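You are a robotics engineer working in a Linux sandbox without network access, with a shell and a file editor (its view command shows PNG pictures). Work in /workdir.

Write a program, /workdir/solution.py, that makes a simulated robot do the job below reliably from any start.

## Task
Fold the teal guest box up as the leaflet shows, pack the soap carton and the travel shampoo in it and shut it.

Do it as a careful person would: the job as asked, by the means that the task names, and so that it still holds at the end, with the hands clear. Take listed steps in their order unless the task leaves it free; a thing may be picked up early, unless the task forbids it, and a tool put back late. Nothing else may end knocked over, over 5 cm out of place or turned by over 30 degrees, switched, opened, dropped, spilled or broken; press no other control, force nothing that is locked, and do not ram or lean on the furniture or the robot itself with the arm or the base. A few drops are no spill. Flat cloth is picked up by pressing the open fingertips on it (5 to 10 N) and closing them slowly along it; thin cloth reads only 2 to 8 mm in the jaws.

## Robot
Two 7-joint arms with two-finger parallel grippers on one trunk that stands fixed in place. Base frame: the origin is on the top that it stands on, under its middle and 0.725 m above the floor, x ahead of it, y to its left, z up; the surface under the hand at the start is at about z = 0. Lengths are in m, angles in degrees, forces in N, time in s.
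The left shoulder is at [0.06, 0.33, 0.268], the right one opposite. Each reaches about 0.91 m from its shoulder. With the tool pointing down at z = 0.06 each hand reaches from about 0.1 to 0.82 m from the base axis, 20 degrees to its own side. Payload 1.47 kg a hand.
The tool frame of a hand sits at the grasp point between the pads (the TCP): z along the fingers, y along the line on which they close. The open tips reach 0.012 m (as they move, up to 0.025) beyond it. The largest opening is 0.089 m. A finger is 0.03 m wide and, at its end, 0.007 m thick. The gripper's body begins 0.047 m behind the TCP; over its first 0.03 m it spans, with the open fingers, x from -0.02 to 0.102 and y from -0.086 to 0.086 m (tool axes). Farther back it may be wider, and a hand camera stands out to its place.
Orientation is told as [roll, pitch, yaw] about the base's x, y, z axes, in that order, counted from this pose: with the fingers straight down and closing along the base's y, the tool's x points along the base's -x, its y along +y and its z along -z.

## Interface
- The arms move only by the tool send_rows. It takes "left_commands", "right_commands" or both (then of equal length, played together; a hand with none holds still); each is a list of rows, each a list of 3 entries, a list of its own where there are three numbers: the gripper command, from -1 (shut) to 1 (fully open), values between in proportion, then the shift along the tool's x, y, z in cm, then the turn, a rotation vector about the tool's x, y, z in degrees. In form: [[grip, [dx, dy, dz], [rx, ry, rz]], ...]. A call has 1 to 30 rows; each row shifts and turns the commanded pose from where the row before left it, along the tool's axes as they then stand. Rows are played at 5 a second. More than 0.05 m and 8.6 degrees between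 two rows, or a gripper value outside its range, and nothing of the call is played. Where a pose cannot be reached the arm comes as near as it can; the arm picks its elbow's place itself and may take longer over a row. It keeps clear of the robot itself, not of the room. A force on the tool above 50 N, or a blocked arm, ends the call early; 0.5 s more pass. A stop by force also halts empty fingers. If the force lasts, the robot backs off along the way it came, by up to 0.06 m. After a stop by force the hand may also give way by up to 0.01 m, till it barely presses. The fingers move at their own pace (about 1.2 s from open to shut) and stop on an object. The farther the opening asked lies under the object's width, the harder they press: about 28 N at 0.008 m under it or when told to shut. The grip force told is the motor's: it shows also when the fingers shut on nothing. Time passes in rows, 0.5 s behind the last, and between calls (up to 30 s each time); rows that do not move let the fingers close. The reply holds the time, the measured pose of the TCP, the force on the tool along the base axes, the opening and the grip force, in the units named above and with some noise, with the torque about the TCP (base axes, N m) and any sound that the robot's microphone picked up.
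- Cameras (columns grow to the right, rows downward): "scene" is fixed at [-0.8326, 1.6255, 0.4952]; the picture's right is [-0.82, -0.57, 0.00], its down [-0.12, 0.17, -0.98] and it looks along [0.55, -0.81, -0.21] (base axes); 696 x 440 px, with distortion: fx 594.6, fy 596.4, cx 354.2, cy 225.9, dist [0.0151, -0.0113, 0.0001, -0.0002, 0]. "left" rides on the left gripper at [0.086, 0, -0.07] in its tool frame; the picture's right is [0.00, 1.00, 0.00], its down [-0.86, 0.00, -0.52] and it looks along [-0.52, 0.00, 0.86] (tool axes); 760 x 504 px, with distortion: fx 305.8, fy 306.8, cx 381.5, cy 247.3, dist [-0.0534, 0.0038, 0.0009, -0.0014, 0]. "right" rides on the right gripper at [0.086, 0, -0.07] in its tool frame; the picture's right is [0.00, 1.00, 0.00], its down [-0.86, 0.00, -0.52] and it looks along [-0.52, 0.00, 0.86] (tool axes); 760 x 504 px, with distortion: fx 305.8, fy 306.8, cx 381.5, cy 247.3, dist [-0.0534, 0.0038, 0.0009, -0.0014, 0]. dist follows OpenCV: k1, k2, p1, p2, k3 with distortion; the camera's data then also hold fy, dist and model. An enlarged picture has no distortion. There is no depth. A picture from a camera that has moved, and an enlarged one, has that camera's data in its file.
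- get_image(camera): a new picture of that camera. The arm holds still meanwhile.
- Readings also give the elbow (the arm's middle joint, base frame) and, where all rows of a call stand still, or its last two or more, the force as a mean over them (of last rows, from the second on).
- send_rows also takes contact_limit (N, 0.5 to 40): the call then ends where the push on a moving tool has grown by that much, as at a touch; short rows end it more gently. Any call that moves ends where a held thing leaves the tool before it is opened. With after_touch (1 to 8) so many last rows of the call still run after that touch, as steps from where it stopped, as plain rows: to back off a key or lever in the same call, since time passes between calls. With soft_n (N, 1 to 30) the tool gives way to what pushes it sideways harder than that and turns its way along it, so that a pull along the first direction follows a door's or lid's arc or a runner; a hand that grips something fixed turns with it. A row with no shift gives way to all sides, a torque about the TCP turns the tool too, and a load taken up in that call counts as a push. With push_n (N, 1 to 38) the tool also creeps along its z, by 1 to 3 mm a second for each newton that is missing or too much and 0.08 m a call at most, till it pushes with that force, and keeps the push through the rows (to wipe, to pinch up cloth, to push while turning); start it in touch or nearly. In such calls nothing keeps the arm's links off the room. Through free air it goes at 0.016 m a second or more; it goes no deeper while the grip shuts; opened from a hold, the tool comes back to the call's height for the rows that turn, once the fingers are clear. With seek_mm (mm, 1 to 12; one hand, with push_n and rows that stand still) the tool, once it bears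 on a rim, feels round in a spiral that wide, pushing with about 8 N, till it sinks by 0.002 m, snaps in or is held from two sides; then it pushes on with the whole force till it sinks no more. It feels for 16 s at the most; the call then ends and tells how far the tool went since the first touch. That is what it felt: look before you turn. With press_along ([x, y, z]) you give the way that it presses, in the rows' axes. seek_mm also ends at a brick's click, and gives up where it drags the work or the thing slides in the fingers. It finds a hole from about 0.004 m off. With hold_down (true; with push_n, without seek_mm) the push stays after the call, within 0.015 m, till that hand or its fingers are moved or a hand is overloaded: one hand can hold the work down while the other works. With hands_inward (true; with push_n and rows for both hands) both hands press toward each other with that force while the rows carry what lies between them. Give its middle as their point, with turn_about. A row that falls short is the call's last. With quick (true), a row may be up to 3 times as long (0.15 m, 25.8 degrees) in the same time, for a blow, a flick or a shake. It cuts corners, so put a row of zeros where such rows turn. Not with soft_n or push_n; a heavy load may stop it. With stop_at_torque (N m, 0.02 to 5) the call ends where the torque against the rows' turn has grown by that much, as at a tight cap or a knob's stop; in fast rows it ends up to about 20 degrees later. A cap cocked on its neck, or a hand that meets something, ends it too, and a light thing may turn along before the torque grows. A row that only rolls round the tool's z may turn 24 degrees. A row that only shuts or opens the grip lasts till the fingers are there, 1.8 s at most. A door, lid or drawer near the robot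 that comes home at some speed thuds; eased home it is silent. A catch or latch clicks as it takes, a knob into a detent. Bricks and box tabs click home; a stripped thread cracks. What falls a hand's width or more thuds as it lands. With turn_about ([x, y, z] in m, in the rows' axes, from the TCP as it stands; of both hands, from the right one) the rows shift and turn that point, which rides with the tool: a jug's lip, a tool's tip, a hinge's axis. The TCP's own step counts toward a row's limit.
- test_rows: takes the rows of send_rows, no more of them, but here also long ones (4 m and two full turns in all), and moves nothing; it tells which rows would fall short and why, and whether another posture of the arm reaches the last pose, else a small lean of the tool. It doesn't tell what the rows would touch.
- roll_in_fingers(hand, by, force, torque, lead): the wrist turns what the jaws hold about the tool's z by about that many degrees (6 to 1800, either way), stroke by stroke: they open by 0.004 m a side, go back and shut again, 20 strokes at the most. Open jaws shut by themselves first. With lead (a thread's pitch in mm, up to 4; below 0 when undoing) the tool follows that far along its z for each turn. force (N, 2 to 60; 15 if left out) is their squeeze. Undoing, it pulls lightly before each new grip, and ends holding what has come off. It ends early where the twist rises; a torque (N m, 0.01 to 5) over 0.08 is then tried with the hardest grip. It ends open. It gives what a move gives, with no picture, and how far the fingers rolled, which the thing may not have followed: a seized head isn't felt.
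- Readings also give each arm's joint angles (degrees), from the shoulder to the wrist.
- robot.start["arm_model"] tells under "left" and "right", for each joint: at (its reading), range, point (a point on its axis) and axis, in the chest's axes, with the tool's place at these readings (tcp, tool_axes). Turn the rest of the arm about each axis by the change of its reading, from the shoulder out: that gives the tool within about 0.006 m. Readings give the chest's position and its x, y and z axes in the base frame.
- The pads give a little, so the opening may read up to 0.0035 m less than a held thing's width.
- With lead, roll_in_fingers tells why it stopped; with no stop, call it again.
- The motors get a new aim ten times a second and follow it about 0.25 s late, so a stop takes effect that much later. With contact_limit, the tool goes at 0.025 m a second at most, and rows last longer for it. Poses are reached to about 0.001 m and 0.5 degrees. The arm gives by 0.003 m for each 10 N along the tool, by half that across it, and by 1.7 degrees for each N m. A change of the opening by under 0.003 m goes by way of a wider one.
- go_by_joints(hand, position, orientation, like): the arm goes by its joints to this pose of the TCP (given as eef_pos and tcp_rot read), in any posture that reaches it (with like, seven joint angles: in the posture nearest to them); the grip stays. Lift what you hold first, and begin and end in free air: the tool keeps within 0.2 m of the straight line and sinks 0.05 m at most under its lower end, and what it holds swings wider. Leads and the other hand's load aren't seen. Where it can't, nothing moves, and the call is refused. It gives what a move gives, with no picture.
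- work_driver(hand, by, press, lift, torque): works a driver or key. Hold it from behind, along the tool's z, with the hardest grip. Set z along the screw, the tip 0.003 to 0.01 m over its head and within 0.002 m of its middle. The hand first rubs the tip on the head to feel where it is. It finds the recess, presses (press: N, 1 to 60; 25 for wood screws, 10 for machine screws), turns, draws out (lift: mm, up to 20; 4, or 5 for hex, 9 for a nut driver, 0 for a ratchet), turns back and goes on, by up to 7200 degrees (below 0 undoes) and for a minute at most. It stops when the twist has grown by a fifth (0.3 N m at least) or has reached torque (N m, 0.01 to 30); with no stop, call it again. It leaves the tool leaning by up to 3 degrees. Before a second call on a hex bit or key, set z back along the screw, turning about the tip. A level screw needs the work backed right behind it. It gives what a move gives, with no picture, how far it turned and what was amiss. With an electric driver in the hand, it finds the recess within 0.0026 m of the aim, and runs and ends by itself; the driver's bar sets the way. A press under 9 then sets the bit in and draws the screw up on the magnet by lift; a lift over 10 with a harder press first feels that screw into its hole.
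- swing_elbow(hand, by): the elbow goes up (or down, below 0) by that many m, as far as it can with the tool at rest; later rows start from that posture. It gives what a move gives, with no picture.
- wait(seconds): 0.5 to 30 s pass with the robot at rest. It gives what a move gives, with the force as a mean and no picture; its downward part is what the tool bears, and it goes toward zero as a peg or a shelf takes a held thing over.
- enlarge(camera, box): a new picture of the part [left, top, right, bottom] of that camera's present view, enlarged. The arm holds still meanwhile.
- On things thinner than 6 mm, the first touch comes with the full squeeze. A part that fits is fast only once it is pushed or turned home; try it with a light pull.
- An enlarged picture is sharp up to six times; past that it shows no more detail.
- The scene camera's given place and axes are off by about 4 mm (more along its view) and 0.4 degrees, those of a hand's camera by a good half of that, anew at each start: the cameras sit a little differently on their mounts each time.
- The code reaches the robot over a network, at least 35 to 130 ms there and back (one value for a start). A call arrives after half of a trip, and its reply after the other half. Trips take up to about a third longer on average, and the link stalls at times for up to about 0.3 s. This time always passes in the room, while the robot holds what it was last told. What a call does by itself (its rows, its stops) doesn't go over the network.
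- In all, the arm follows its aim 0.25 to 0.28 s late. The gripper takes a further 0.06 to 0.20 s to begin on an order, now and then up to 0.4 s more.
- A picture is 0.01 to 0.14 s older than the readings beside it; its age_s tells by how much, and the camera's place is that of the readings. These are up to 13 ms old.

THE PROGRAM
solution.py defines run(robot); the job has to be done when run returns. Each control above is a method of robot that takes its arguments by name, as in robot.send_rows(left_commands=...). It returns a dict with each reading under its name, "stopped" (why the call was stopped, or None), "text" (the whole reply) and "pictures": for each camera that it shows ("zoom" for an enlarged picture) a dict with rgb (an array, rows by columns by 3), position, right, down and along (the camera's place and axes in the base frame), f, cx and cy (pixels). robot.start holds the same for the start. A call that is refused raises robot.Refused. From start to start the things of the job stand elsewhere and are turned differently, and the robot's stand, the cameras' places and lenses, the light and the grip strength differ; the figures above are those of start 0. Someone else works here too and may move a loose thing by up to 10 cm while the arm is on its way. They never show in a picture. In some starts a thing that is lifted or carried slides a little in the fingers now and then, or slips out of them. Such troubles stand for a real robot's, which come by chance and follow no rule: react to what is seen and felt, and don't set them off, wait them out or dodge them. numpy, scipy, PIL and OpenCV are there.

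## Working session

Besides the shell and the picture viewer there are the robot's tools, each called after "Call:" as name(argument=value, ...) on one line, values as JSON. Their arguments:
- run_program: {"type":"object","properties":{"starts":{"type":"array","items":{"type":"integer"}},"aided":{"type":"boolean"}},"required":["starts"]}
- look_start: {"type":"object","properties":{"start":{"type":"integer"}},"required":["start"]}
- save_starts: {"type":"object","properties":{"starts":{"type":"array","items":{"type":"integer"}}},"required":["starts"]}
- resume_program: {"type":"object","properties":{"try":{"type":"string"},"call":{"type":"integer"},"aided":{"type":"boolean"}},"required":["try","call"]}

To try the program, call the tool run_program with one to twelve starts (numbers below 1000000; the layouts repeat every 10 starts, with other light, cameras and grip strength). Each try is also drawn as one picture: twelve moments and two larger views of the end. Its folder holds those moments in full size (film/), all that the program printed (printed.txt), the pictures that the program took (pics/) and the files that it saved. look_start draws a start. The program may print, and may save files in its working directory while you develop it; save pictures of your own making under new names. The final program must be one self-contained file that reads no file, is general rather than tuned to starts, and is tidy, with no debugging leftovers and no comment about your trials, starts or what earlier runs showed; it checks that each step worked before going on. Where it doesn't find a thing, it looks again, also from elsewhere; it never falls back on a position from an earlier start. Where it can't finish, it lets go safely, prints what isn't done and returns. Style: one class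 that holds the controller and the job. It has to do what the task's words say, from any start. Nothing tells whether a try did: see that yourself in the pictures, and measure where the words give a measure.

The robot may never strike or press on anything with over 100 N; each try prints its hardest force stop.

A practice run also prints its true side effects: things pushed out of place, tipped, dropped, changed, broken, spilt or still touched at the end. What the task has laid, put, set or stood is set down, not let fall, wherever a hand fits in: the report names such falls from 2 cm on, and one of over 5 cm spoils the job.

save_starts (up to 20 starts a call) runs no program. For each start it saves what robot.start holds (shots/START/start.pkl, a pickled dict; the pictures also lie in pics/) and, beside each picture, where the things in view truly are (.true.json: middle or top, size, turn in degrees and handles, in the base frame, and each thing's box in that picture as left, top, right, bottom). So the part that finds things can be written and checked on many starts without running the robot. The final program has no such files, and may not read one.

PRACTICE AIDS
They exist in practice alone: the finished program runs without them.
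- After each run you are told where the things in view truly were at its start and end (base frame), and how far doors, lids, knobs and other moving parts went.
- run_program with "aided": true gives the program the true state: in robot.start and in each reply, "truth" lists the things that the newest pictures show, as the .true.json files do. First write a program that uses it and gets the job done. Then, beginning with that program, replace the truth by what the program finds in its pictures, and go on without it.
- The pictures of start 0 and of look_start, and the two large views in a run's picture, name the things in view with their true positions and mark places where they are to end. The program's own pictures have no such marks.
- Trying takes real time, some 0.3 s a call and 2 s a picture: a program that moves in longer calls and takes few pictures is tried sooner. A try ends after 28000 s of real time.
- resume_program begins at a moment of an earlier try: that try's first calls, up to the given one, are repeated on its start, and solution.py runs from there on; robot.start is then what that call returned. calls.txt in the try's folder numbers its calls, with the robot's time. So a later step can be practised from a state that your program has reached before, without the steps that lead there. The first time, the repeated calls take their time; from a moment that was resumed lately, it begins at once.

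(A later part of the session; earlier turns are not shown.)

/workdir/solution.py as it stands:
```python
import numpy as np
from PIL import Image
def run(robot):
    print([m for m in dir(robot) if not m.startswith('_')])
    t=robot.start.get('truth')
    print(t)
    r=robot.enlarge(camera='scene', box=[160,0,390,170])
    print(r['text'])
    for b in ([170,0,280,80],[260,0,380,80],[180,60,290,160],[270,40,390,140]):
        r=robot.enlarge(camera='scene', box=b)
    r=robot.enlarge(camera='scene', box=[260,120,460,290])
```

```bash
cd /workdir; ls -R runs/002_start3; head -c 700 runs/002_start3/printed.txt; cat runs/002_start3/calls.txt; python3 -c "
from PIL import Image; import glob
for f in sorted(glob.glob('runs/002_start3/pics/*.png')): print(f, Image.open(f).size)"
```

```text
runs/002_start3:
calls.txt
film
film.png
pics
printed.txt
solution.py

runs/002_start3/film:
00_0s.png
01_0s.png
02_0s.png
03_0s.png
04_0s.png
05_0s.png
06_1s.png
07_1s.png
08_1s.png
09_1s.png
10_1s.png
11_1s.png

runs/002_start3/pics:
000_left.json
000_left.png
000_right.json
000_right.png
000_scene.json
000_scene.png
001_zoom.json
001_zoom.png
002_zoom.json
002_zoom.png
003_zoom.json
003_zoom.png
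004_zoom.json
004_zoom.png
005_zoom.json
005_zoom.png
006_zoom.json
006_zoom.png
['Refused', 'start']
[{'name': 'teal guest box', 'centre': [0.128, -0.163, 0.001], 'size': [0.181, 0.117, 0.002], 'yaw': -92.0, 'tilt': 0, 'foot_top_z': [0.0, 0.002]}, {'name': 'soap carton', 'centre': [0.096, 0.171, 0.012], 'size': [0.082, 0.052, 0.024], 'yaw': 100.0, 'tilt': 0, 'foot_top_z': [0.0, 0.024]}, {'name': 'teal guest box inside', 'top': [0.132, -0.163, 0.002], 'size': [0.142, 0.091], 'yaw': -92.0}, {'name': 'travel shampoo', 'centre': [0.166, -0.51, 0.011], 'size': [0.103, 0.042, 0.022], 'yaw': -158.0, 'tilt': 0, 'foot_top_z': [0.0, 0.022]}, {'name': 'leaflet', 'centre': [0.517, -0.159, 0.133], 'size': [0.42, 0.193, 0.265], 'yaw': -93.0, 'tilt': 0, 'foot_top_z': [0.0, 0.265]}, {'1 0.1 s enlarge
2 0.3 s enlarge
3 0.4 s enlarge
4 0.5 s enlarge
5 0.7 s enlarge
6 0.8 s enlarge
runs/002_start3/pics/000_left.png (760, 504)
runs/002_start3/pics/000_right.png (760, 504)
runs/002_start3/pics/000_scene.png (696, 440)
runs/002_start3/pics/001_zoom.png (696, 441)
runs/002_start3/pics/002_zoom.png (696, 441)
runs/002_start3/pics/003_zoom.png (696, 441)
runs/002_start3/pics/004_zoom.png (696, 441)
runs/002_start3/pics/005_zoom.png (696, 441)
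runs/002_start3/pics/006_zoom.png (696, 441)
```

View /workdir/runs/002_start3/film.png

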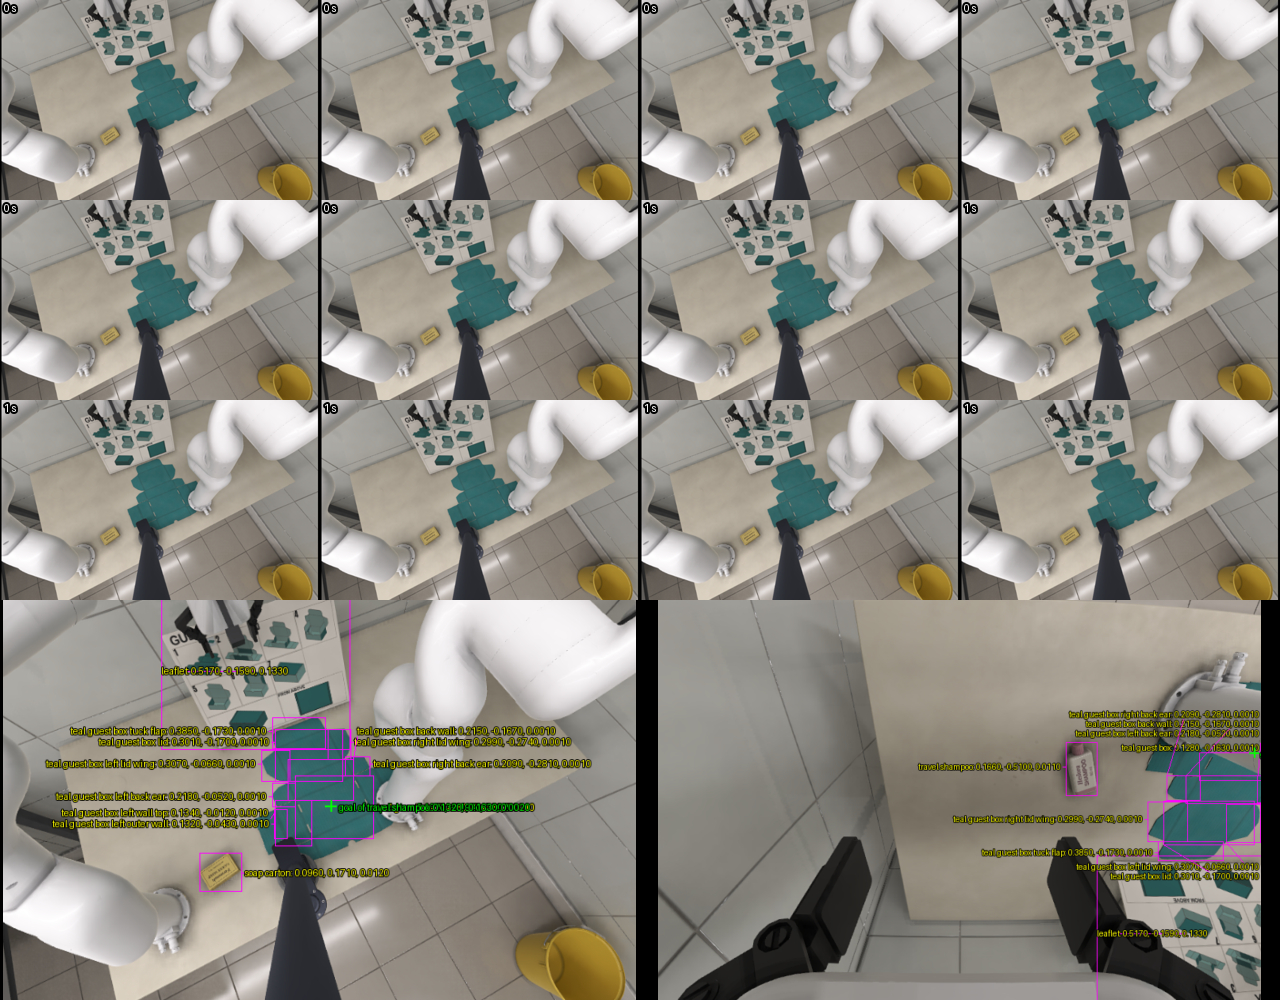

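```bash
cd /workdir; mkdir -p dev; cat > dev/base.py <<'EOF'
import numpy as np, cv2
from scipy.spatial.transform import Rotation as Rot
from PIL import Image
DOWN=np.diag([-1.0,1.0,-1.0])
def rpy2R(rpy): return Rot.from_euler('xyz',rpy,degrees=True).as_matrix()@DOWN
def R2rpy(R): return Rot.from_matrix(R@DOWN.T).as_euler('xyz',degrees=True)
class B:
    def __init__(s,robot):
        s.r=robot; s.last=robot.start; s.grip={'left':1.0,'right':1.0}
    def pose(s,h): return np.array(s.last[h+'_eef_pos']), rpy2R(s.last[h+'_tcp_rot'])
    def rows(s,h,p,R,step=0.04,ang=8.0,n=None):
        p0,R0=s.pose(h); rv=Rot.from_matrix(R0.T@R).as_rotvec()
        n=n or max(1,int(np.ceil(max(np.linalg.norm(p-p0)/step,np.degrees(np.linalg.norm(rv))/ang))))
        out=[]
        for i in range(n):
            Ri=R0@Rot.from_rotvec(rv*i/n).as_matrix()
            out.append([s.grip[h],list(100*Ri.T@(p-p0)/n),list(np.degrees(rv)/n)])
        return out
    def go(s,h,p,rpy,**k):
        rows=s.rows(h,np.array(p,float),rpy2R(rpy))
        for i in range(0,len(rows),30):
            s.last=s.r.send_rows(**{h+'_commands':rows[i:i+30]},**k)
        print(h,p,rpy,'->',s.last[h+'_eef_pos'],s.last[h+'_tcp_rot'],s.last['stopped'],list(s.last.get('pictures',{})))
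EOF
cat dev/base.py > solution.py; cat >> solution.py <<'EOF'
def run(robot):
    b=B(robot)
    b.go('left',[0.30,-0.08,0.33],[0,0,0])
    print(b.last['text'])
    b.go('left',[0.30,-0.16,0.30],[0,-30,0])
    r=robot.get_image(camera='left')
    print(r['text'])
    for y in (60,150,240):
      for x in (180,310,440):
        robot.enlarge(camera='left',box=[x,y,x+150,y+100])
    b.go('left',[0.22,-0.16,0.22],[0,25,0])
    r=robot.get_image(camera='left')
    r=robot.test_rows(left_commands=[[1,[0,0,10],[0,0,0]]])
    print(r)
EOF
```

```text
(no output)
```

Call:
run_program(starts=[3])

```text
start 3: the program ran to its end; ended at 7 s after 15 calls; force stops 0; side effects: none; picture: runs/003_start3/film.png
truly, at the start (base frame, m): teal guest box middle [0.128, -0.163, 0.001], turned -92.0 degrees; soap carton middle [0.096, 0.171, 0.012], turned 100.0 degrees; teal guest box inside top [0.132, -0.163, 0.002], turned -92.0 degrees; travel shampoo middle [0.166, -0.51, 0.011], turned -158.0 degrees; leaflet middle [0.517, -0.159, 0.133], turned -93.0 degrees; teal guest box tuck flap middle [0.385, -0.173, 0.001], turned to -0.0 degrees (shut 90.0, open 0.0); teal guest box left lid wing middle [0.307, -0.066, 0.001], turned to 0.0 degrees (shut 90.0, open 0.0); teal guest box lid middle [0.301, -0.17, 0.001], turned to -0.0 degrees (shut 90.0, open 0.0); teal guest box left back ear middle [0.218, -0.052, 0.001], turned to 0.0 degrees (shut 90.0, open 0.0); teal guest box right lid wing middle [0.299, -0.274, 0.001], turned to 0.0 degrees (shut 90.0, open 0.0); teal guest box back wall middle [0.215, -0.167, 0.001], turned to -0.0 degrees (shut 90.0, open 0.0); teal guest box right back ear middle [0.209, -0.281, 0.001], turned to 0.0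 degrees (shut 90.0, open 0.0); teal guest box left outer wall middle [0.132, -0.043, 0.001], turned to -0.0 degrees (shut 90.0, open 0.0); teal guest box left wall top middle [0.134, -0.012, 0.001], turned to 0.0 degrees (shut 90.0, open 0.0)
truly, at the end (base frame, m): teal guest box middle [0.128, -0.163, 0.001], turned -92.0 degrees; soap carton middle [0.096, 0.171, 0.012], turned 100.0 degrees; teal guest box inside top [0.132, -0.163, 0.002], turned -92.0 degrees; travel shampoo middle [0.166, -0.51, 0.011], turned -158.0 degrees; teal guest box back wall middle [0.215, -0.167, 0.001], turned to -0.0 degrees (shut 90.0, open 0.0); teal guest box lid middle [0.301, -0.17, 0.001], turned to -0.0 degrees (shut 90.0, open 0.0); teal guest box left back ear middle [0.218, -0.052, 0.001], turned to 0.0 degrees (shut 90.0, open 0.0); teal guest box right back ear middle [0.209, -0.281, 0.001], turned to 0.0 degrees (shut 90.0, open 0.0); teal guest box left lid wing middle [0.307, -0.066, 0.001], turned to 0.0 degrees (shut 90.0, open 0.0); teal guest box right lid wing middle [0.299, -0.274, 0.001], turned to 0.0 degrees (shut 90.0, open 0.0); teal guest box left outer wall middle [0.132, -0.043, 0.001], turned to -0.0 degrees (shut 90.0, open 0.0); teal guest box right outer wall middle [0.123, -0.283, 0.001], turned to -0.0 degrees (shut 90.0, open 0.0); teal guest box tuck flap middle [0.385, -0.173, 0.001], turned to -0.0 degrees (shut 90.0, open 0.0); teal guest box left wall top middle [0.134, -0.012, 0.001], turned to 0.0 degrees (shut 90.0, open 0.0); teal guest box front wall middle [0.041, -0.16, 0.001], turned to 0.0 degrees (shut 90.0, open 0.0); teal guest box right wall top middle [0.122, -0.314, 0.001], turned to 0.0 degrees (shut 90.0, open 0.0)
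truly, parts that move: teal guest box tuck flap turns from 90 (shut) to 0 (open) degrees: -0 at the start, -0 to -0 on the way, -0 at the end; teal guest box left lid wing turns from 90 (shut) to 0 (open) degrees: 0 at the start, 0 to 0 on the way, 0 at the end; teal guest box lid turns from 90 (shut) to 0 (open) degrees: -0 at the start, -0 to -0 on the way, -0 at the end; teal guest box left back ear turns from 90 (shut) to 0 (open) degrees: 0 at the start, 0 to 0 on the way, 0 at the end; teal guest box right lid wing turns from 90 (shut) to 0 (open) degrees: 0 at the start, 0 to 0 on the way, 0 at the end; teal guest box back wall turns from 90 (shut) to 0 (open) degrees: -0 at the start, -0 to -0 on the way, -0 at the end; teal guest box right back ear turns from 90 (shut) to 0 (open) degrees: 0 at the start, 0 to 0 on the way, 0 at the end; teal guest box left outer wall turns from 90 (shut) to 0 (open) degrees: -0 at the start, -0 to -0 on the way, -0 at the end
left [0.3, -0.08, 0.33] [0, 0, 0] -> [0.2998, -0.08, 0.328] [-0.1, -0.1, 0.0] None []
clock: 1.7
left_eef_pos: [0.2998, -0.08, 0.328]
left_tcp_rot: [-0.1, -0.1, 0.0]
left_ft_force: [0.0, 1.3, 0.4]
left_ft_torque: [0.0, -0.05, 0.02]
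left_gripper_width: 0.0891
left_gripper_force: 0.0
left_joint angles: [47.6, -1.0, 12.0, 101.6, 0.1, 79.2, -120.5]
left_elbow: [0.0852, 0.2862, 0.5603]
right_eef_pos: [0.0681, -0.7302, 0.3409]
right_tcp_rot: [0.0, 0.0, 0.0]
right_ft_force: [0.1, 0.3, -0.1]
right_ft_torque: [0.07, 0.02, -0.01]
right_gripper_width: 0.0888
right_gripper_force: 0.0
right_joint angles: [-79.4, -15.3, -8.0, 114.1, -2.1, 81.1, 93.1]
right_elbow: [0.0492, -0.3063, 0.5639]
left joints allow a turn about the tool's z of: [50.0, -290.0]
chest position: [-0.0001, -0.0001, 0.2681]
chest axes: [[1.0, 0.0, 0.0], [0.0, 1.0, 0.0], [0.0, 0.0, 1.0]]
head pan, tilt: [-26.0, 70.2]
left [0.3, -0.16, 0.3] [0, -30, 0] -> [0.2997, -0.1599, 0.3005] [0.4, -29.7, -0.2] None []
taken
left [0.22, -0.16, 0.22] [0, 25, 0] -> [0.2197, -0.1625, 0.2216] [-0.5, 24.8, -0.3] None []
{'stopped': None, 'text': 'every row is in reach', 'every row is in reach': '', 'pictures': {}}
```

```bash
cd /workdir; ls runs/003_start3/pics; python3 -c "
from PIL import Image; import glob, numpy as np
fs=sorted(glob.glob('runs/003_start3/pics/*zoom.png'))
ims=[np.array(Image.open(f).resize((600,400))) for f in fs]
Image.fromarray(np.vstack([np.hstack(ims[r*3:r*3+3]) for r in range(3)])[::-1,::-1]).save('/tmp/a.png')"
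```

```text
000_left.json
000_left.png
000_right.json
000_right.png
000_scene.json
000_scene.png
003_left.json
003_left.png
004_zoom.json
004_zoom.png
005_zoom.json
005_zoom.png
006_zoom.json
006_zoom.png
007_zoom.json
007_zoom.png
008_zoom.json
008_zoom.png
009_zoom.json
009_zoom.png
010_zoom.json
010_zoom.png
011_zoom.json
011_zoom.png
012_zoom.json
012_zoom.png
015_left.json
015_left.png
```

View /tmp/a.png

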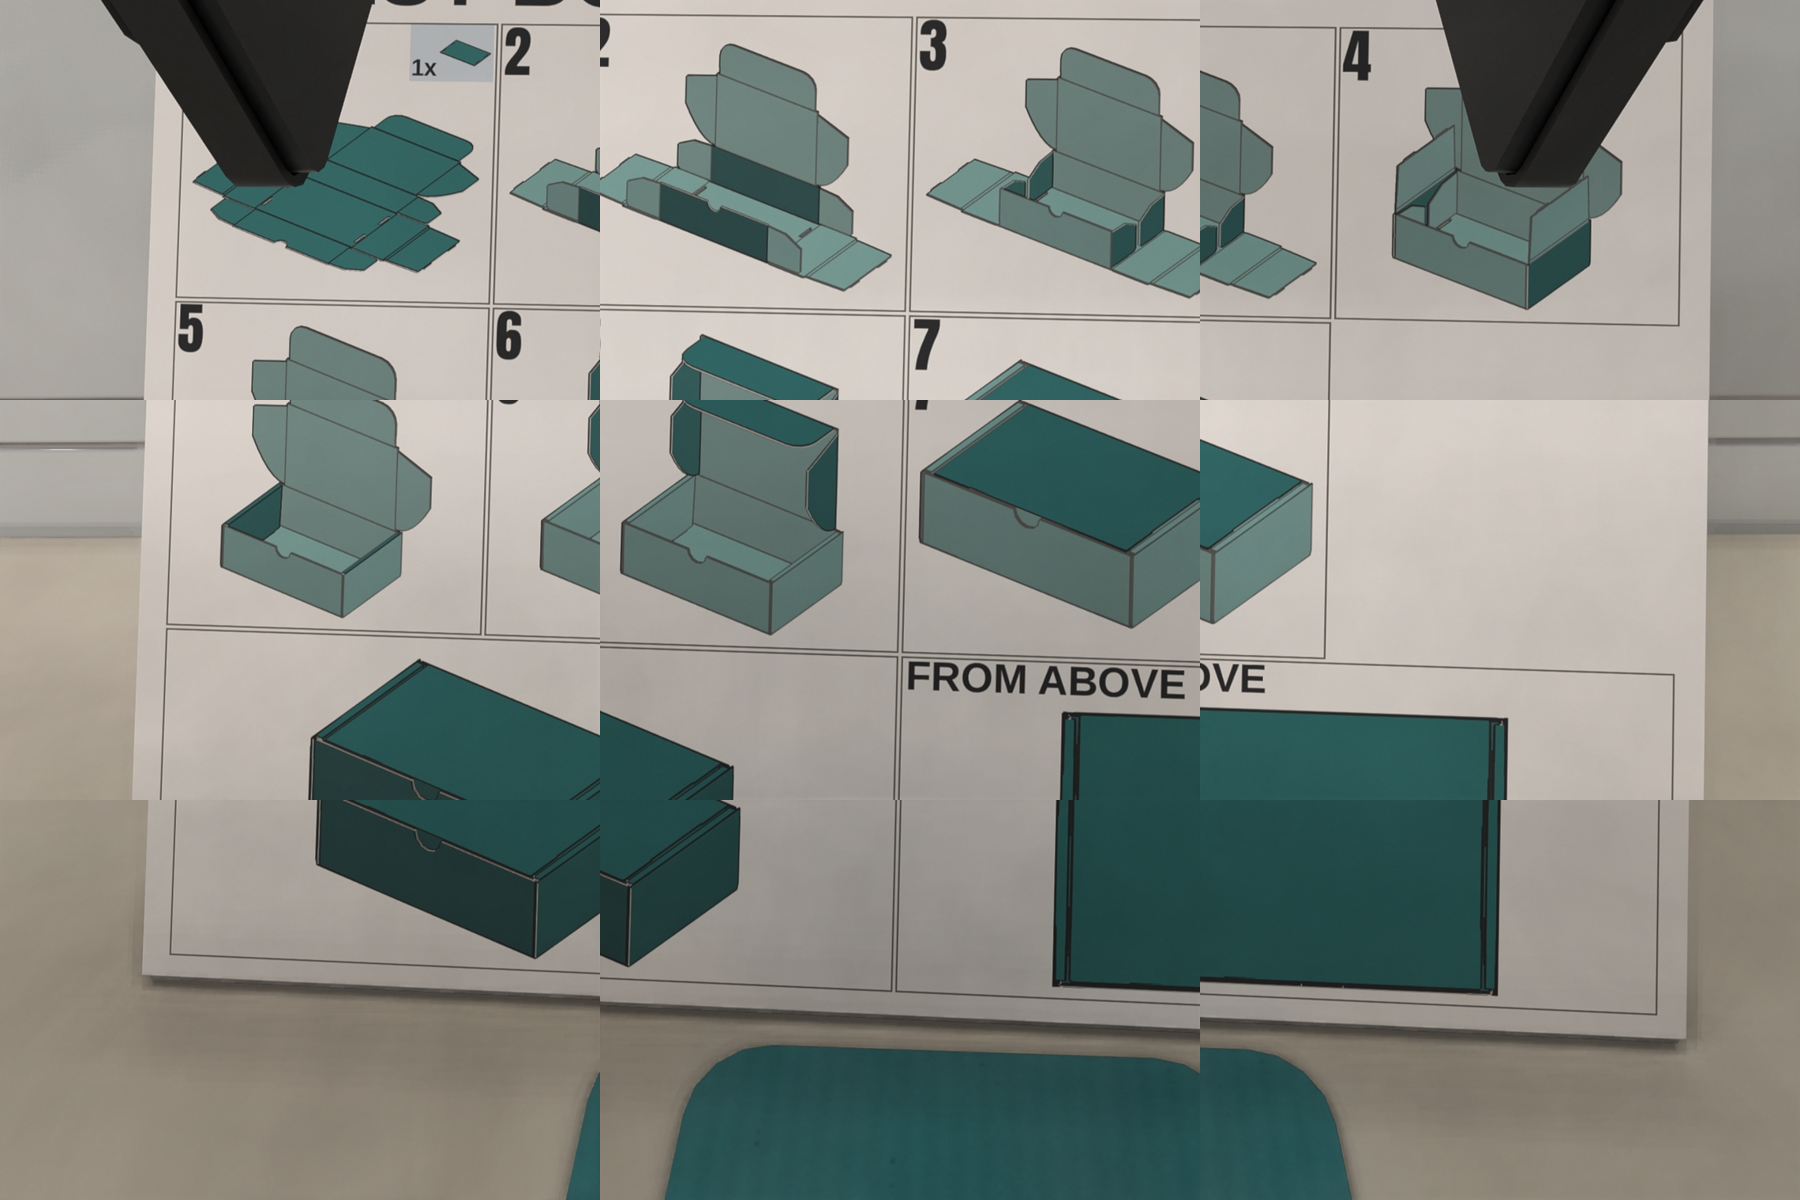

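View /workdir/runs/003_start3/pics/015_left.png

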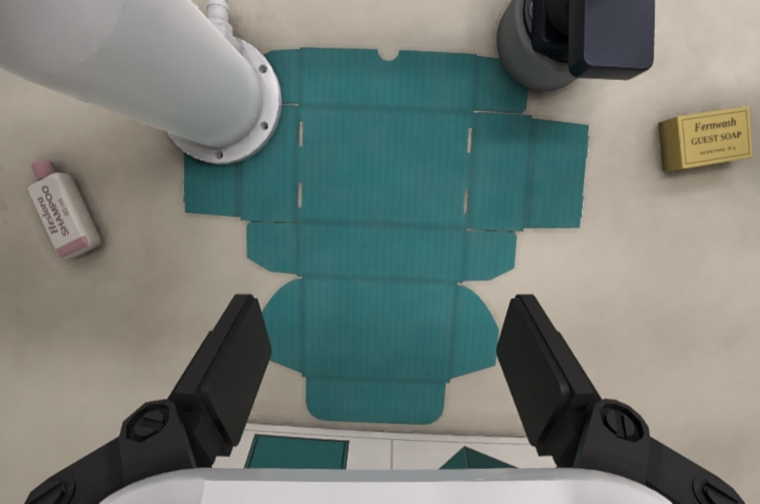

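```bash
cd /workdir; python3 - <<'EOF'
import json,glob,numpy as np
from collections import defaultdict
acc=defaultdict(list)
for f in glob.glob('shots/*/pics/*.true.json'):
    th=json.load(open(f))['things']
    b=[t for t in th if t['name']=='teal guest box']
    if not b: continue
    b=b[0]; c=np.array(b['centre']); a=np.radians(b['yaw'])
    R=np.array([[np.cos(a),-np.sin(a),0],[np.sin(a),np.cos(a),0],[0,0,1]])
    for t in th:
        if 'moves' in t:
            acc[t['name']].append(np.r_[R.T@(np.array(t['centre'])-c),R.T@(np.array(t['pivot'])-c),R.T@np.array(t['axis']),R.T@(np.array(t['handles'][0])-c) if 'handles' in t else [0,0,0],t['shut_open']])
np.set_printoptions(precision=4,suppress=True,linewidth=200)
for k,v in sorted(acc.items()): print(k[15:].ljust(18),len(v),np.mean(v,0)[[0,1,3,4,6,7,9,10,12,13]])
EOF
python3 -c "
import pkgutil; print(sorted(m.name for m in pkgutil.iter_modules() if 'site-packages' in str(m.module_finder)))
import cv2,scipy,numpy; print(cv2.__version__,scipy.__version__,numpy.__version__)"; which gcc g++ cc
```

```text
back wall          18 [ 0.0005  0.0875  0.0002  0.0583  1.0002 -0.0022  0.      0.     90.      0.    ]
front wall         18 [-0.0002 -0.0871  0.0001 -0.0583 -0.9986  0.0028  0.      0.     90.      0.    ]
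left back ear      21 [-0.114   0.0861 -0.0882  0.088   0.0016  1.001  -0.1346  0.0823 90.      0.    ]
left front ear     21 [-0.1143 -0.0855 -0.0886 -0.0877  0.0036  0.9986 -0.1348 -0.0814 90.      0.    ]
left inner wall    21 [-0.182   0.0006 -0.1533  0.0005  0.0035  0.9995 -0.2029  0.0007 90.      0.    ]
left lid wing      12 [-0.1037  0.1756 -0.0816  0.1729  0.0021  1.0016 -0.1241  0.1882 90.      0.    ]
left outer wall    24 [-0.1198  0.0003 -0.0906  0.0004  0.0037  0.9997  0.      0.     90.      0.    ]
left wall top      24 [-0.1512  0.0006 -0.1488  0.0004  0.0037  0.9997  0.      0.     90.      0.    ]
lid                12 [ 0.0006  0.1735  0.0006  0.1163  1.0016 -0.0021  0.      0.     90.      0.    ]
right back ear     18 [ 0.1148  0.0855  0.0888  0.0876 -0.0022 -1.0002  0.1353  0.0815 90.      0.    ]
right front ear    15 [ 0.1139 -0.0864  0.088  -0.0882 -0.0049 -0.9973  0.1347 -0.0824 90.      0.    ]
right inner wall   9 [ 0.182  -0.001   0.1539 -0.001  -0.0055 -0.997   0.203  -0.0012 90.      0.    ]
right lid wing     15 [ 0.1049  0.1755  0.0832  0.1726 -0.0021 -1.0008  0.1251  0.1876 90.      0.    ]
right outer wall   18 [ 0.1201 -0.0003  0.0907 -0.0005 -0.0054 -0.9975  0.      0.     90.      0.    ]
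right wall top     12 [ 0.1515 -0.0009  0.1489 -0.0009 -0.0064 -0.9968  0.      0.     90.      0.    ]
tuck flap          12 [ 0.001   0.2571  0.0006  0.231   1.0016 -0.0021  0.0007  0.2751 90.      0.    ]
['OpenGL', 'PIL', 'absl', 'etils', 'fsspec', 'glfw', 'importlib_resources', 'mujoco', 'numpy', 'scipy', 'typing_extensions', 'zipp']
4.12.0 1.16.1 2.3.5which: no gcc in (/usr/local/sbin:/usr/local/bin:/usr/sbin:/usr/bin:/sbin:/bin)
which: no g++ in (/usr/local/sbin:/usr/local/bin:/usr/sbin:/usr/bin:/sbin:/bin)
which: no cc in (/usr/local/sbin:/usr/local/bin:/usr/sbin:/usr/bin:/sbin:/bin)
```

```bash
cd /workdir; cat dev/base.py > solution.py; cat >> solution.py <<'EOF'
import os,sys,pickle
def run(robot):
    b=B(robot)
    print(os.getcwd(), os.listdir('.'))
    b.go('right',[0.30,-0.15,0.30],[0,0,0])
    for i in range(3):
        b.last=robot.wait(seconds=0.5); print(b.last['right_eef_pos'],b.last['right_tcp_rot'])
    out=[]
    for p,rpy in [([0.30,0.0,0.25],[0,30,0]),([0.33,0.10,0.22],[0,30,0]),([0.35,0.2,0.18],[0,30,0])]:
        b.go('right',p,rpy)
        b.last=robot.wait(seconds=0.5); print(b.last['right_eef_pos'],b.last['right_tcp_rot'])
        r=robot.get_image(camera='right'); out.append(r)
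        print(r.keys())
        for box in ([0,0,380,252],[380,0,760,252],[190,100,570,352],[190,252,570,504]):
            out.append(robot.enlarge(camera='right',box=box))
    pickle.dump(out,open('geo.pkl','wb'))
    seen={}
    for r in out:
        for t in r.get('truth',[]): seen[t['name']]=t
    for t in seen.values(): print(t)
EOF
```

```text
(no output)
```

Call:
run_program(starts=[1], aided=true)

```text
start 1: the program ran to its end; ended at 16 s after 25 calls; force stops 0; side effects: none; picture: runs/004_start1/film.png
truly, at the start (base frame, m): teal guest box middle [0.199, 0.208, 0.001], turned 73.0 degrees; soap carton middle [0.16, -0.071, 0.012], turned 161.0 degrees; teal guest box inside top [0.195, 0.209, 0.002], turned 73.0 degrees; travel shampoo middle [0.102, 0.669, 0.011], turned 112.0 degrees; teal guest box front wall middle [0.282, 0.182, 0.001], turned to 0.0 degrees (shut 90.0, open 0.0); teal guest box left front ear middle [0.246, 0.074, 0.001], turned to -0.0 degrees (shut 90.0, open 0.0); teal guest box right front ear middle [0.315, 0.292, 0.001], turned to -0.0 degrees (shut 90.0, open 0.0); teal guest box left outer wall middle [0.163, 0.094, 0.001], turned to -0.0 degrees (shut 90.0, open 0.0); teal guest box left wall top middle [0.153, 0.064, 0.001], turned to 0.0 degrees (shut 90.0, open 0.0); teal guest box left inner wall middle [0.144, 0.034, 0.001], turned to 0.0 degrees (shut 90.0, open 0.0); teal guest box right outer wall middle [0.234, 0.323, 0.001], turned to -0.0 degrees (shut 90.0, open 0.0); teal guest box right wall top middle [0.244, 0.353, 0.001], turned to 0.0 degrees (shut 90.0, open 0.0)
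truly, at the end (base frame, m): teal guest box middle [0.199, 0.208, 0.001], turned 73.0 degrees; soap carton middle [0.16, -0.071, 0.012], turned 161.0 degrees; teal guest box inside top [0.195, 0.209, 0.002], turned 73.0 degrees; travel shampoo middle [0.102, 0.669, 0.011], turned 112.0 degrees; teal guest box front wall middle [0.282, 0.182, 0.001], turned to 0.0 degrees (shut 90.0, open 0.0); teal guest box right front ear middle [0.315, 0.292, 0.001], turned to -0.0 degrees (shut 90.0, open 0.0); teal guest box left front ear middle [0.246, 0.074, 0.001], turned to -0.0 degrees (shut 90.0, open 0.0); teal guest box right outer wall middle [0.234, 0.323, 0.001], turned to -0.0 degrees (shut 90.0, open 0.0); teal guest box right wall top middle [0.244, 0.353, 0.001], turned to 0.0 degrees (shut 90.0, open 0.0); teal guest box right inner wall middle [0.253, 0.382, 0.001], turned to 0.0 degrees (shut 90.0, open 0.0); teal guest box left outer wall middle [0.163, 0.094, 0.001], turned to -0.0 degrees (shut 90.0, open 0.0); teal guest box back wall middle [0.115, 0.234, 0.001], turned to -0.0 degrees (shut 90.0, open 0.0); teal guest box left wall top middle [0.153, 0.064, 0.001], turned to 0.0 degrees (shut 90.0, open 0.0); teal guest box right back ear middle [0.151, 0.343, 0.001], turned to 0.0 degrees (shut 90.0, open 0.0); teal guest box left inner wall middle [0.144, 0.034, 0.001], turned to 0.0 degrees (shut 90.0, open 0.0); teal guest box left back ear middle [0.082, 0.125, 0.001], turned to 0.0 degrees (shut 90.0, open 0.0)
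truly, parts that move: teal guest box front wall turns from 90 (shut) to 0 (open) degrees: 0 at the start, 0 to 0 on the way, 0 at the end; teal guest box left front ear turns from 90 (shut) to 0 (open) degrees: -0 at the start, -0 to -0 on the way, -0 at the end; teal guest box right front ear turns from 90 (shut) to 0 (open) degrees: -0 at the start, -0 to -0 on the way, -0 at the end; teal guest box left outer wall turns from 90 (shut) to 0 (open) degrees: -0 at the start, -0 to -0 on the way, -0 at the end; teal guest box left wall top turns from 90 (shut) to 0 (open) degrees: 0 at the start, 0 to 0 on the way, 0 at the end; teal guest box left inner wall turns from 90 (shut) to 0 (open) degrees: 0 at the start, 0 to 0 on the way, 0 at the end; teal guest box right outer wall turns from 90 (shut) to 0 (open) degrees: -0 at the start, -0 to -0 on the way, -0 at the end; teal guest box right wall top turns from 90 (shut) to 0 (open) degrees: 0 at the start, 0 to 0 on the way, 0 at the end
153, 0.062, 0.001], 'now': 0.0, 'shut_open': [90.0, 0.0]}
{'name': 'teal guest box left wall top', 'centre': [0.153, 0.064, 0.001], 'moves': 'turns', 'axis': [-0.95, 0.3, 0.0], 'pivot': [0.154, 0.066, 0.001], 'now': 0.0, 'shut_open': [90.0, 0.0]}
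{'name': 'teal guest box left outer wall', 'centre': [0.163, 0.094, 0.001], 'moves': 'turns', 'axis': [-0.95, 0.3, 0.0], 'pivot': [0.171, 0.122, 0.001], 'now': -0.0, 'shut_open': [90.0, 0.0]}
{'name': 'teal guest box front wall', 'centre': [0.282, 0.182, 0.001], 'moves': 'turns', 'axis': [-0.3, -0.95, 0.0], 'pivot': [0.254, 0.191, 0.001], 'now': 0.0, 'shut_open': [90.0, 0.0]}
{'name': 'teal guest box left back ear', 'centre': [0.082, 0.125, 0.001], 'handles': [[0.08, 0.104, 0.001]], 'moves': 'turns', 'axis': [-0.95, 0.3, 0.0], 'pivot': [0.088, 0.15, 0.001], 'now': 0.0, 'shut_open': [90.0, 0.0]}
{'name': 'teal guest box right front ear', 'centre': [0.315, 0.292, 0.001], 'handles': [[0.317, 0.312, 0.001]], 'moves': 'turns', 'axis': [0.95, -0.3, 0.0], 'pivot': [0.309, 0.266, 0.001], 'now': -0.0, 'shut_open': [90.0, 0.0]}
{'name': 'teal guest box back wall', 'centre': [0.115, 0.234, 0.001], 'moves': 'turns', 'axis': [0.3, 0.95, 0.0], 'pivot': [0.143, 0.226, 0.001], 'now': -0.0, 'shut_open': [90.0, 0.0]}
{'name': 'teal guest box right outer wall', 'centre': [0.234, 0.323, 0.001], 'moves': 'turns', 'axis': [0.95, -0.3, 0.0], 'pivot': [0.226, 0.295, 0.001], 'now': -0.0, 'shut_open': [90.0, 0.0]}
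{'name': 'teal guest box left lid wing', 'centre': [0.0, 0.161, 0.001], 'handles': [[-0.018, 0.146, 0.001]], 'moves': 'turns', 'axis': [-0.95, 0.3, 0.0], 'pivot': [0.009, 0.181, 0.001], 'now': 0.0, 'shut_open': [90.0, 0.0]}
{'name': 'teal guest box right wall top', 'centre': [0.244, 0.353, 0.001], 'moves': 'turns', 'axis': [0.95, -0.3, 0.0], 'pivot': [0.243, 0.35, 0.001], 'now': 0.0, 'shut_open': [90.0, 0.0]}
{'name': 'teal guest box lid', 'centre': [0.033, 0.26, 0.001], 'moves': 'turns', 'axis': [0.3, 0.95, 0.0], 'pivot': [0.087, 0.243, 0.001], 'now': -0.0, 'shut_open': [90.0, 0.0]}
{'name': 'teal guest box right inner wall', 'centre': [0.253, 0.382, 0.001], 'handles': [[0.259, 0.402, 0.001]], 'moves': 'turns', 'axis': [0.95, -0.3, 0.0], 'pivot': [0.244, 0.355, 0.001], 'now': 0.0, 'shut_open': [90.0, 0.0]}
{'name': 'teal guest box right back ear', 'centre': [0.151, 0.343, 0.001], 'handles': [[0.161, 0.361, 0.001]], 'moves': 'turns', 'axis': [0.95, -0.3, 0.0], 'pivot': [0.141, 0.319, 0.001], 'now': 0.0, 'shut_open': [90.0, 0.0]}
```

```bash
cd /workdir; head -c 2200 runs/004_start1/printed.txt | cut -c1-420; ls runs/004_start1; python3 -c "import mujoco; print(mujoco.__version__)"
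cat > dev/cam.py <<'EOF'
import numpy as np, cv2
def project(c,P):
    P=np.asarray(P,float); d=P-np.array(c['position'])
    z=d@np.array(c['along']); x=d@np.array(c['right'])/z; y=d@np.array(c['down'])/z
    k=c.get('dist')
    if k is not None:
        r2=x*x+y*y; g=1+k[0]*r2+k[1]*r2**2+k[4]*r2**3
        x,y=x*g+2*k[2]*x*y+k[3]*(r2+2*x*x), y*g+k[2]*(r2+2*y*y)+2*k[3]*x*y
    return np.stack([c['f']*x+c['cx'],c.get('fy',c['f'])*y+c['cy']],-1)
def rectify(c,centre,yaw,ext,res,z=0.002):
    u=np.arange(ext[0],ext[1],res); v=np.arange(ext[3],ext[2],-res)
    U,V=np.meshgrid(u,v); a=np.radians(yaw)
    P=np.stack([centre[0]+U*np.cos(a)-V*np.sin(a),centre[1]+U*np.sin(a)+V*np.cos(a),U*0+z],-1)
    q=project(c,P).astype(np.float32)
    return cv2.remap(c['rgb'],q[...,0],q[...,1],cv2.INTER_LINEAR)
EOF
python3 - <<'EOF'
import sys,pickle,json; sys.path.insert(0,'dev')
from cam import *
from PIL import Image
c=json.load(open('runs/003_start3/pics/015_left.json')); c['rgb']=np.array(Image.open('runs/003_start3/pics/015_left.png').convert('RGB'))
im=rectify(c,[0.128,-0.163],-92.2,[-0.24,0.24,-0.14,0.31],0.0004)
im=np.clip(im.astype(float)*1.5,0,255).astype(np.uint8)
for u in range(-240,241,20):
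    x=int((u+240)/0.4); cv2.line(im,(x,0),(x,12),(255,0,0),1); cv2.putText(im,str(u),(x-10,25),0,0.35,(255,0,0),1)
for v in range(-140,311,20):
    y=int((310-v)/0.4); cv2.line(im,(0,y),(12,y),(255,0,0),1); cv2.putText(im,str(v),(14,y+4),0,0.35,(255,0,0),1)
Image.fromarray(im).save('/tmp/a.png')
EOF
```

```text
/workdir/runs/004_start1 ['.link', 'solution.py', 'printed.txt', 'pics']
right [0.3, -0.15, 0.3] [0, 0, 0] -> [0.2989, -0.151, 0.3009] [0.0, 0.0, 0.0] None []
[0.2989, -0.1509, 0.3009] [0.0, 0.0, 0.0]
[0.2989, -0.1509, 0.3009] [0.0, 0.0, 0.0]
[0.2989, -0.1509, 0.3009] [0.0, 0.0, 0.0]
right [0.3, 0.0, 0.25] [0, 30, 0] -> [0.3021, 0.0002, 0.249] [-0.2, 29.9, -0.2] None []
[0.302, 0.0001, 0.2489] [-0.2, 29.9, -0.2]
dict_keys(['stopped', 'text', 'taken', 'truth', 'pictures'])
right [0.33, 0.1, 0.22] [0, 30, 0] -> [0.3287, 0.0996, 0.2187] [0.0, 30.3, 0.1] None []
[0.328, 0.0991, 0.2189] [0.1, 30.2, 0.0]
dict_keys(['stopped', 'text', 'taken', 'truth', 'pictures'])
right [0.35, 0.2, 0.18] [0, 30, 0] -> [0.3505, 0.2014, 0.1805] [0.1, 30.0, 0.2] None []
[0.3504, 0.201, 0.1802] [0.2, 29.9, 0.2]
dict_keys(['stopped', 'text', 'taken', 'truth', 'pictures'])
{'name': 'teal guest box', 'centre': [0.199, 0.208, 0.001], 'size': [0.181, 0.117, 0.002], 'yaw': 73.0, 'tilt': 0, 'foot_top_z': [0.0, 0.002]}
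{'name': 'soap carton', 'centre': [0.16, -0.071, 0.012], 'size': [0.082, 0.052, 0.024], 'yaw': 161.0, 'tilt': 0, 'foot_top_z': [0.0, 0.024]}
{'name': 'teal guest box inside', 'top': [0.195, 0.209, 0.002], 'size': [0.142, 0.091], 'yaw': 73.0}
{'name': 'travel shampoo', 'centre': [0.102, 0.669, 0.011], 'size': [0.103, 0.042, 0.022], 'yaw': 112.0, 'tilt': 0, 'foot_top_z': [0.0, 0.022]}
{'name': 'teal guest box left front ear', 'centre': [0.246, 0.074, 0.001], 'handles': [[0.237, 0.055, 0.001]], 'moves': 'turns', 'axis': [-0.95, 0.3, 0.0], 'pivot': [0.256, 0.098, 0.001], 'now': -0.0, 'shut_open': [90.0, 0.0]}
{'name': 'teal guest box left inner wall', 'centre': [0.144, 0.034, 0.001], 'handles': [[0.138, 0.014, 0.001]], 'moves': 'turns', 'axis': [-0.95, 0.3, 0.0], 'pivot': [0.153, 0.062, 0.001], 'now': 0.0, 'shut_open': [90.0, 0.0]}
{'name': 'teal guest box left wall top', 'centre': [0.153, 0.064, 0.001], 'moves': 'turns', 'axis': [-0.95, 0.3, 0.0], 'pivot': [0.154, 0.066, 0.001], 'now': 0.0, 'shut_open': [90.0, 0.0]}
{'name': 'teal guest box left outer wall', 'centre': [0.163, 0.094, 0.001], 'moves': 'turns', 'axis': [-0.95, 0.3, 0.0], 'pivot': [0.171, 0.122, 0.001], 'now': -0.0, 'shut
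calls.txt
film
film.png
geo.pkl
pics
printed.txt
solution.py
3.10.0
```

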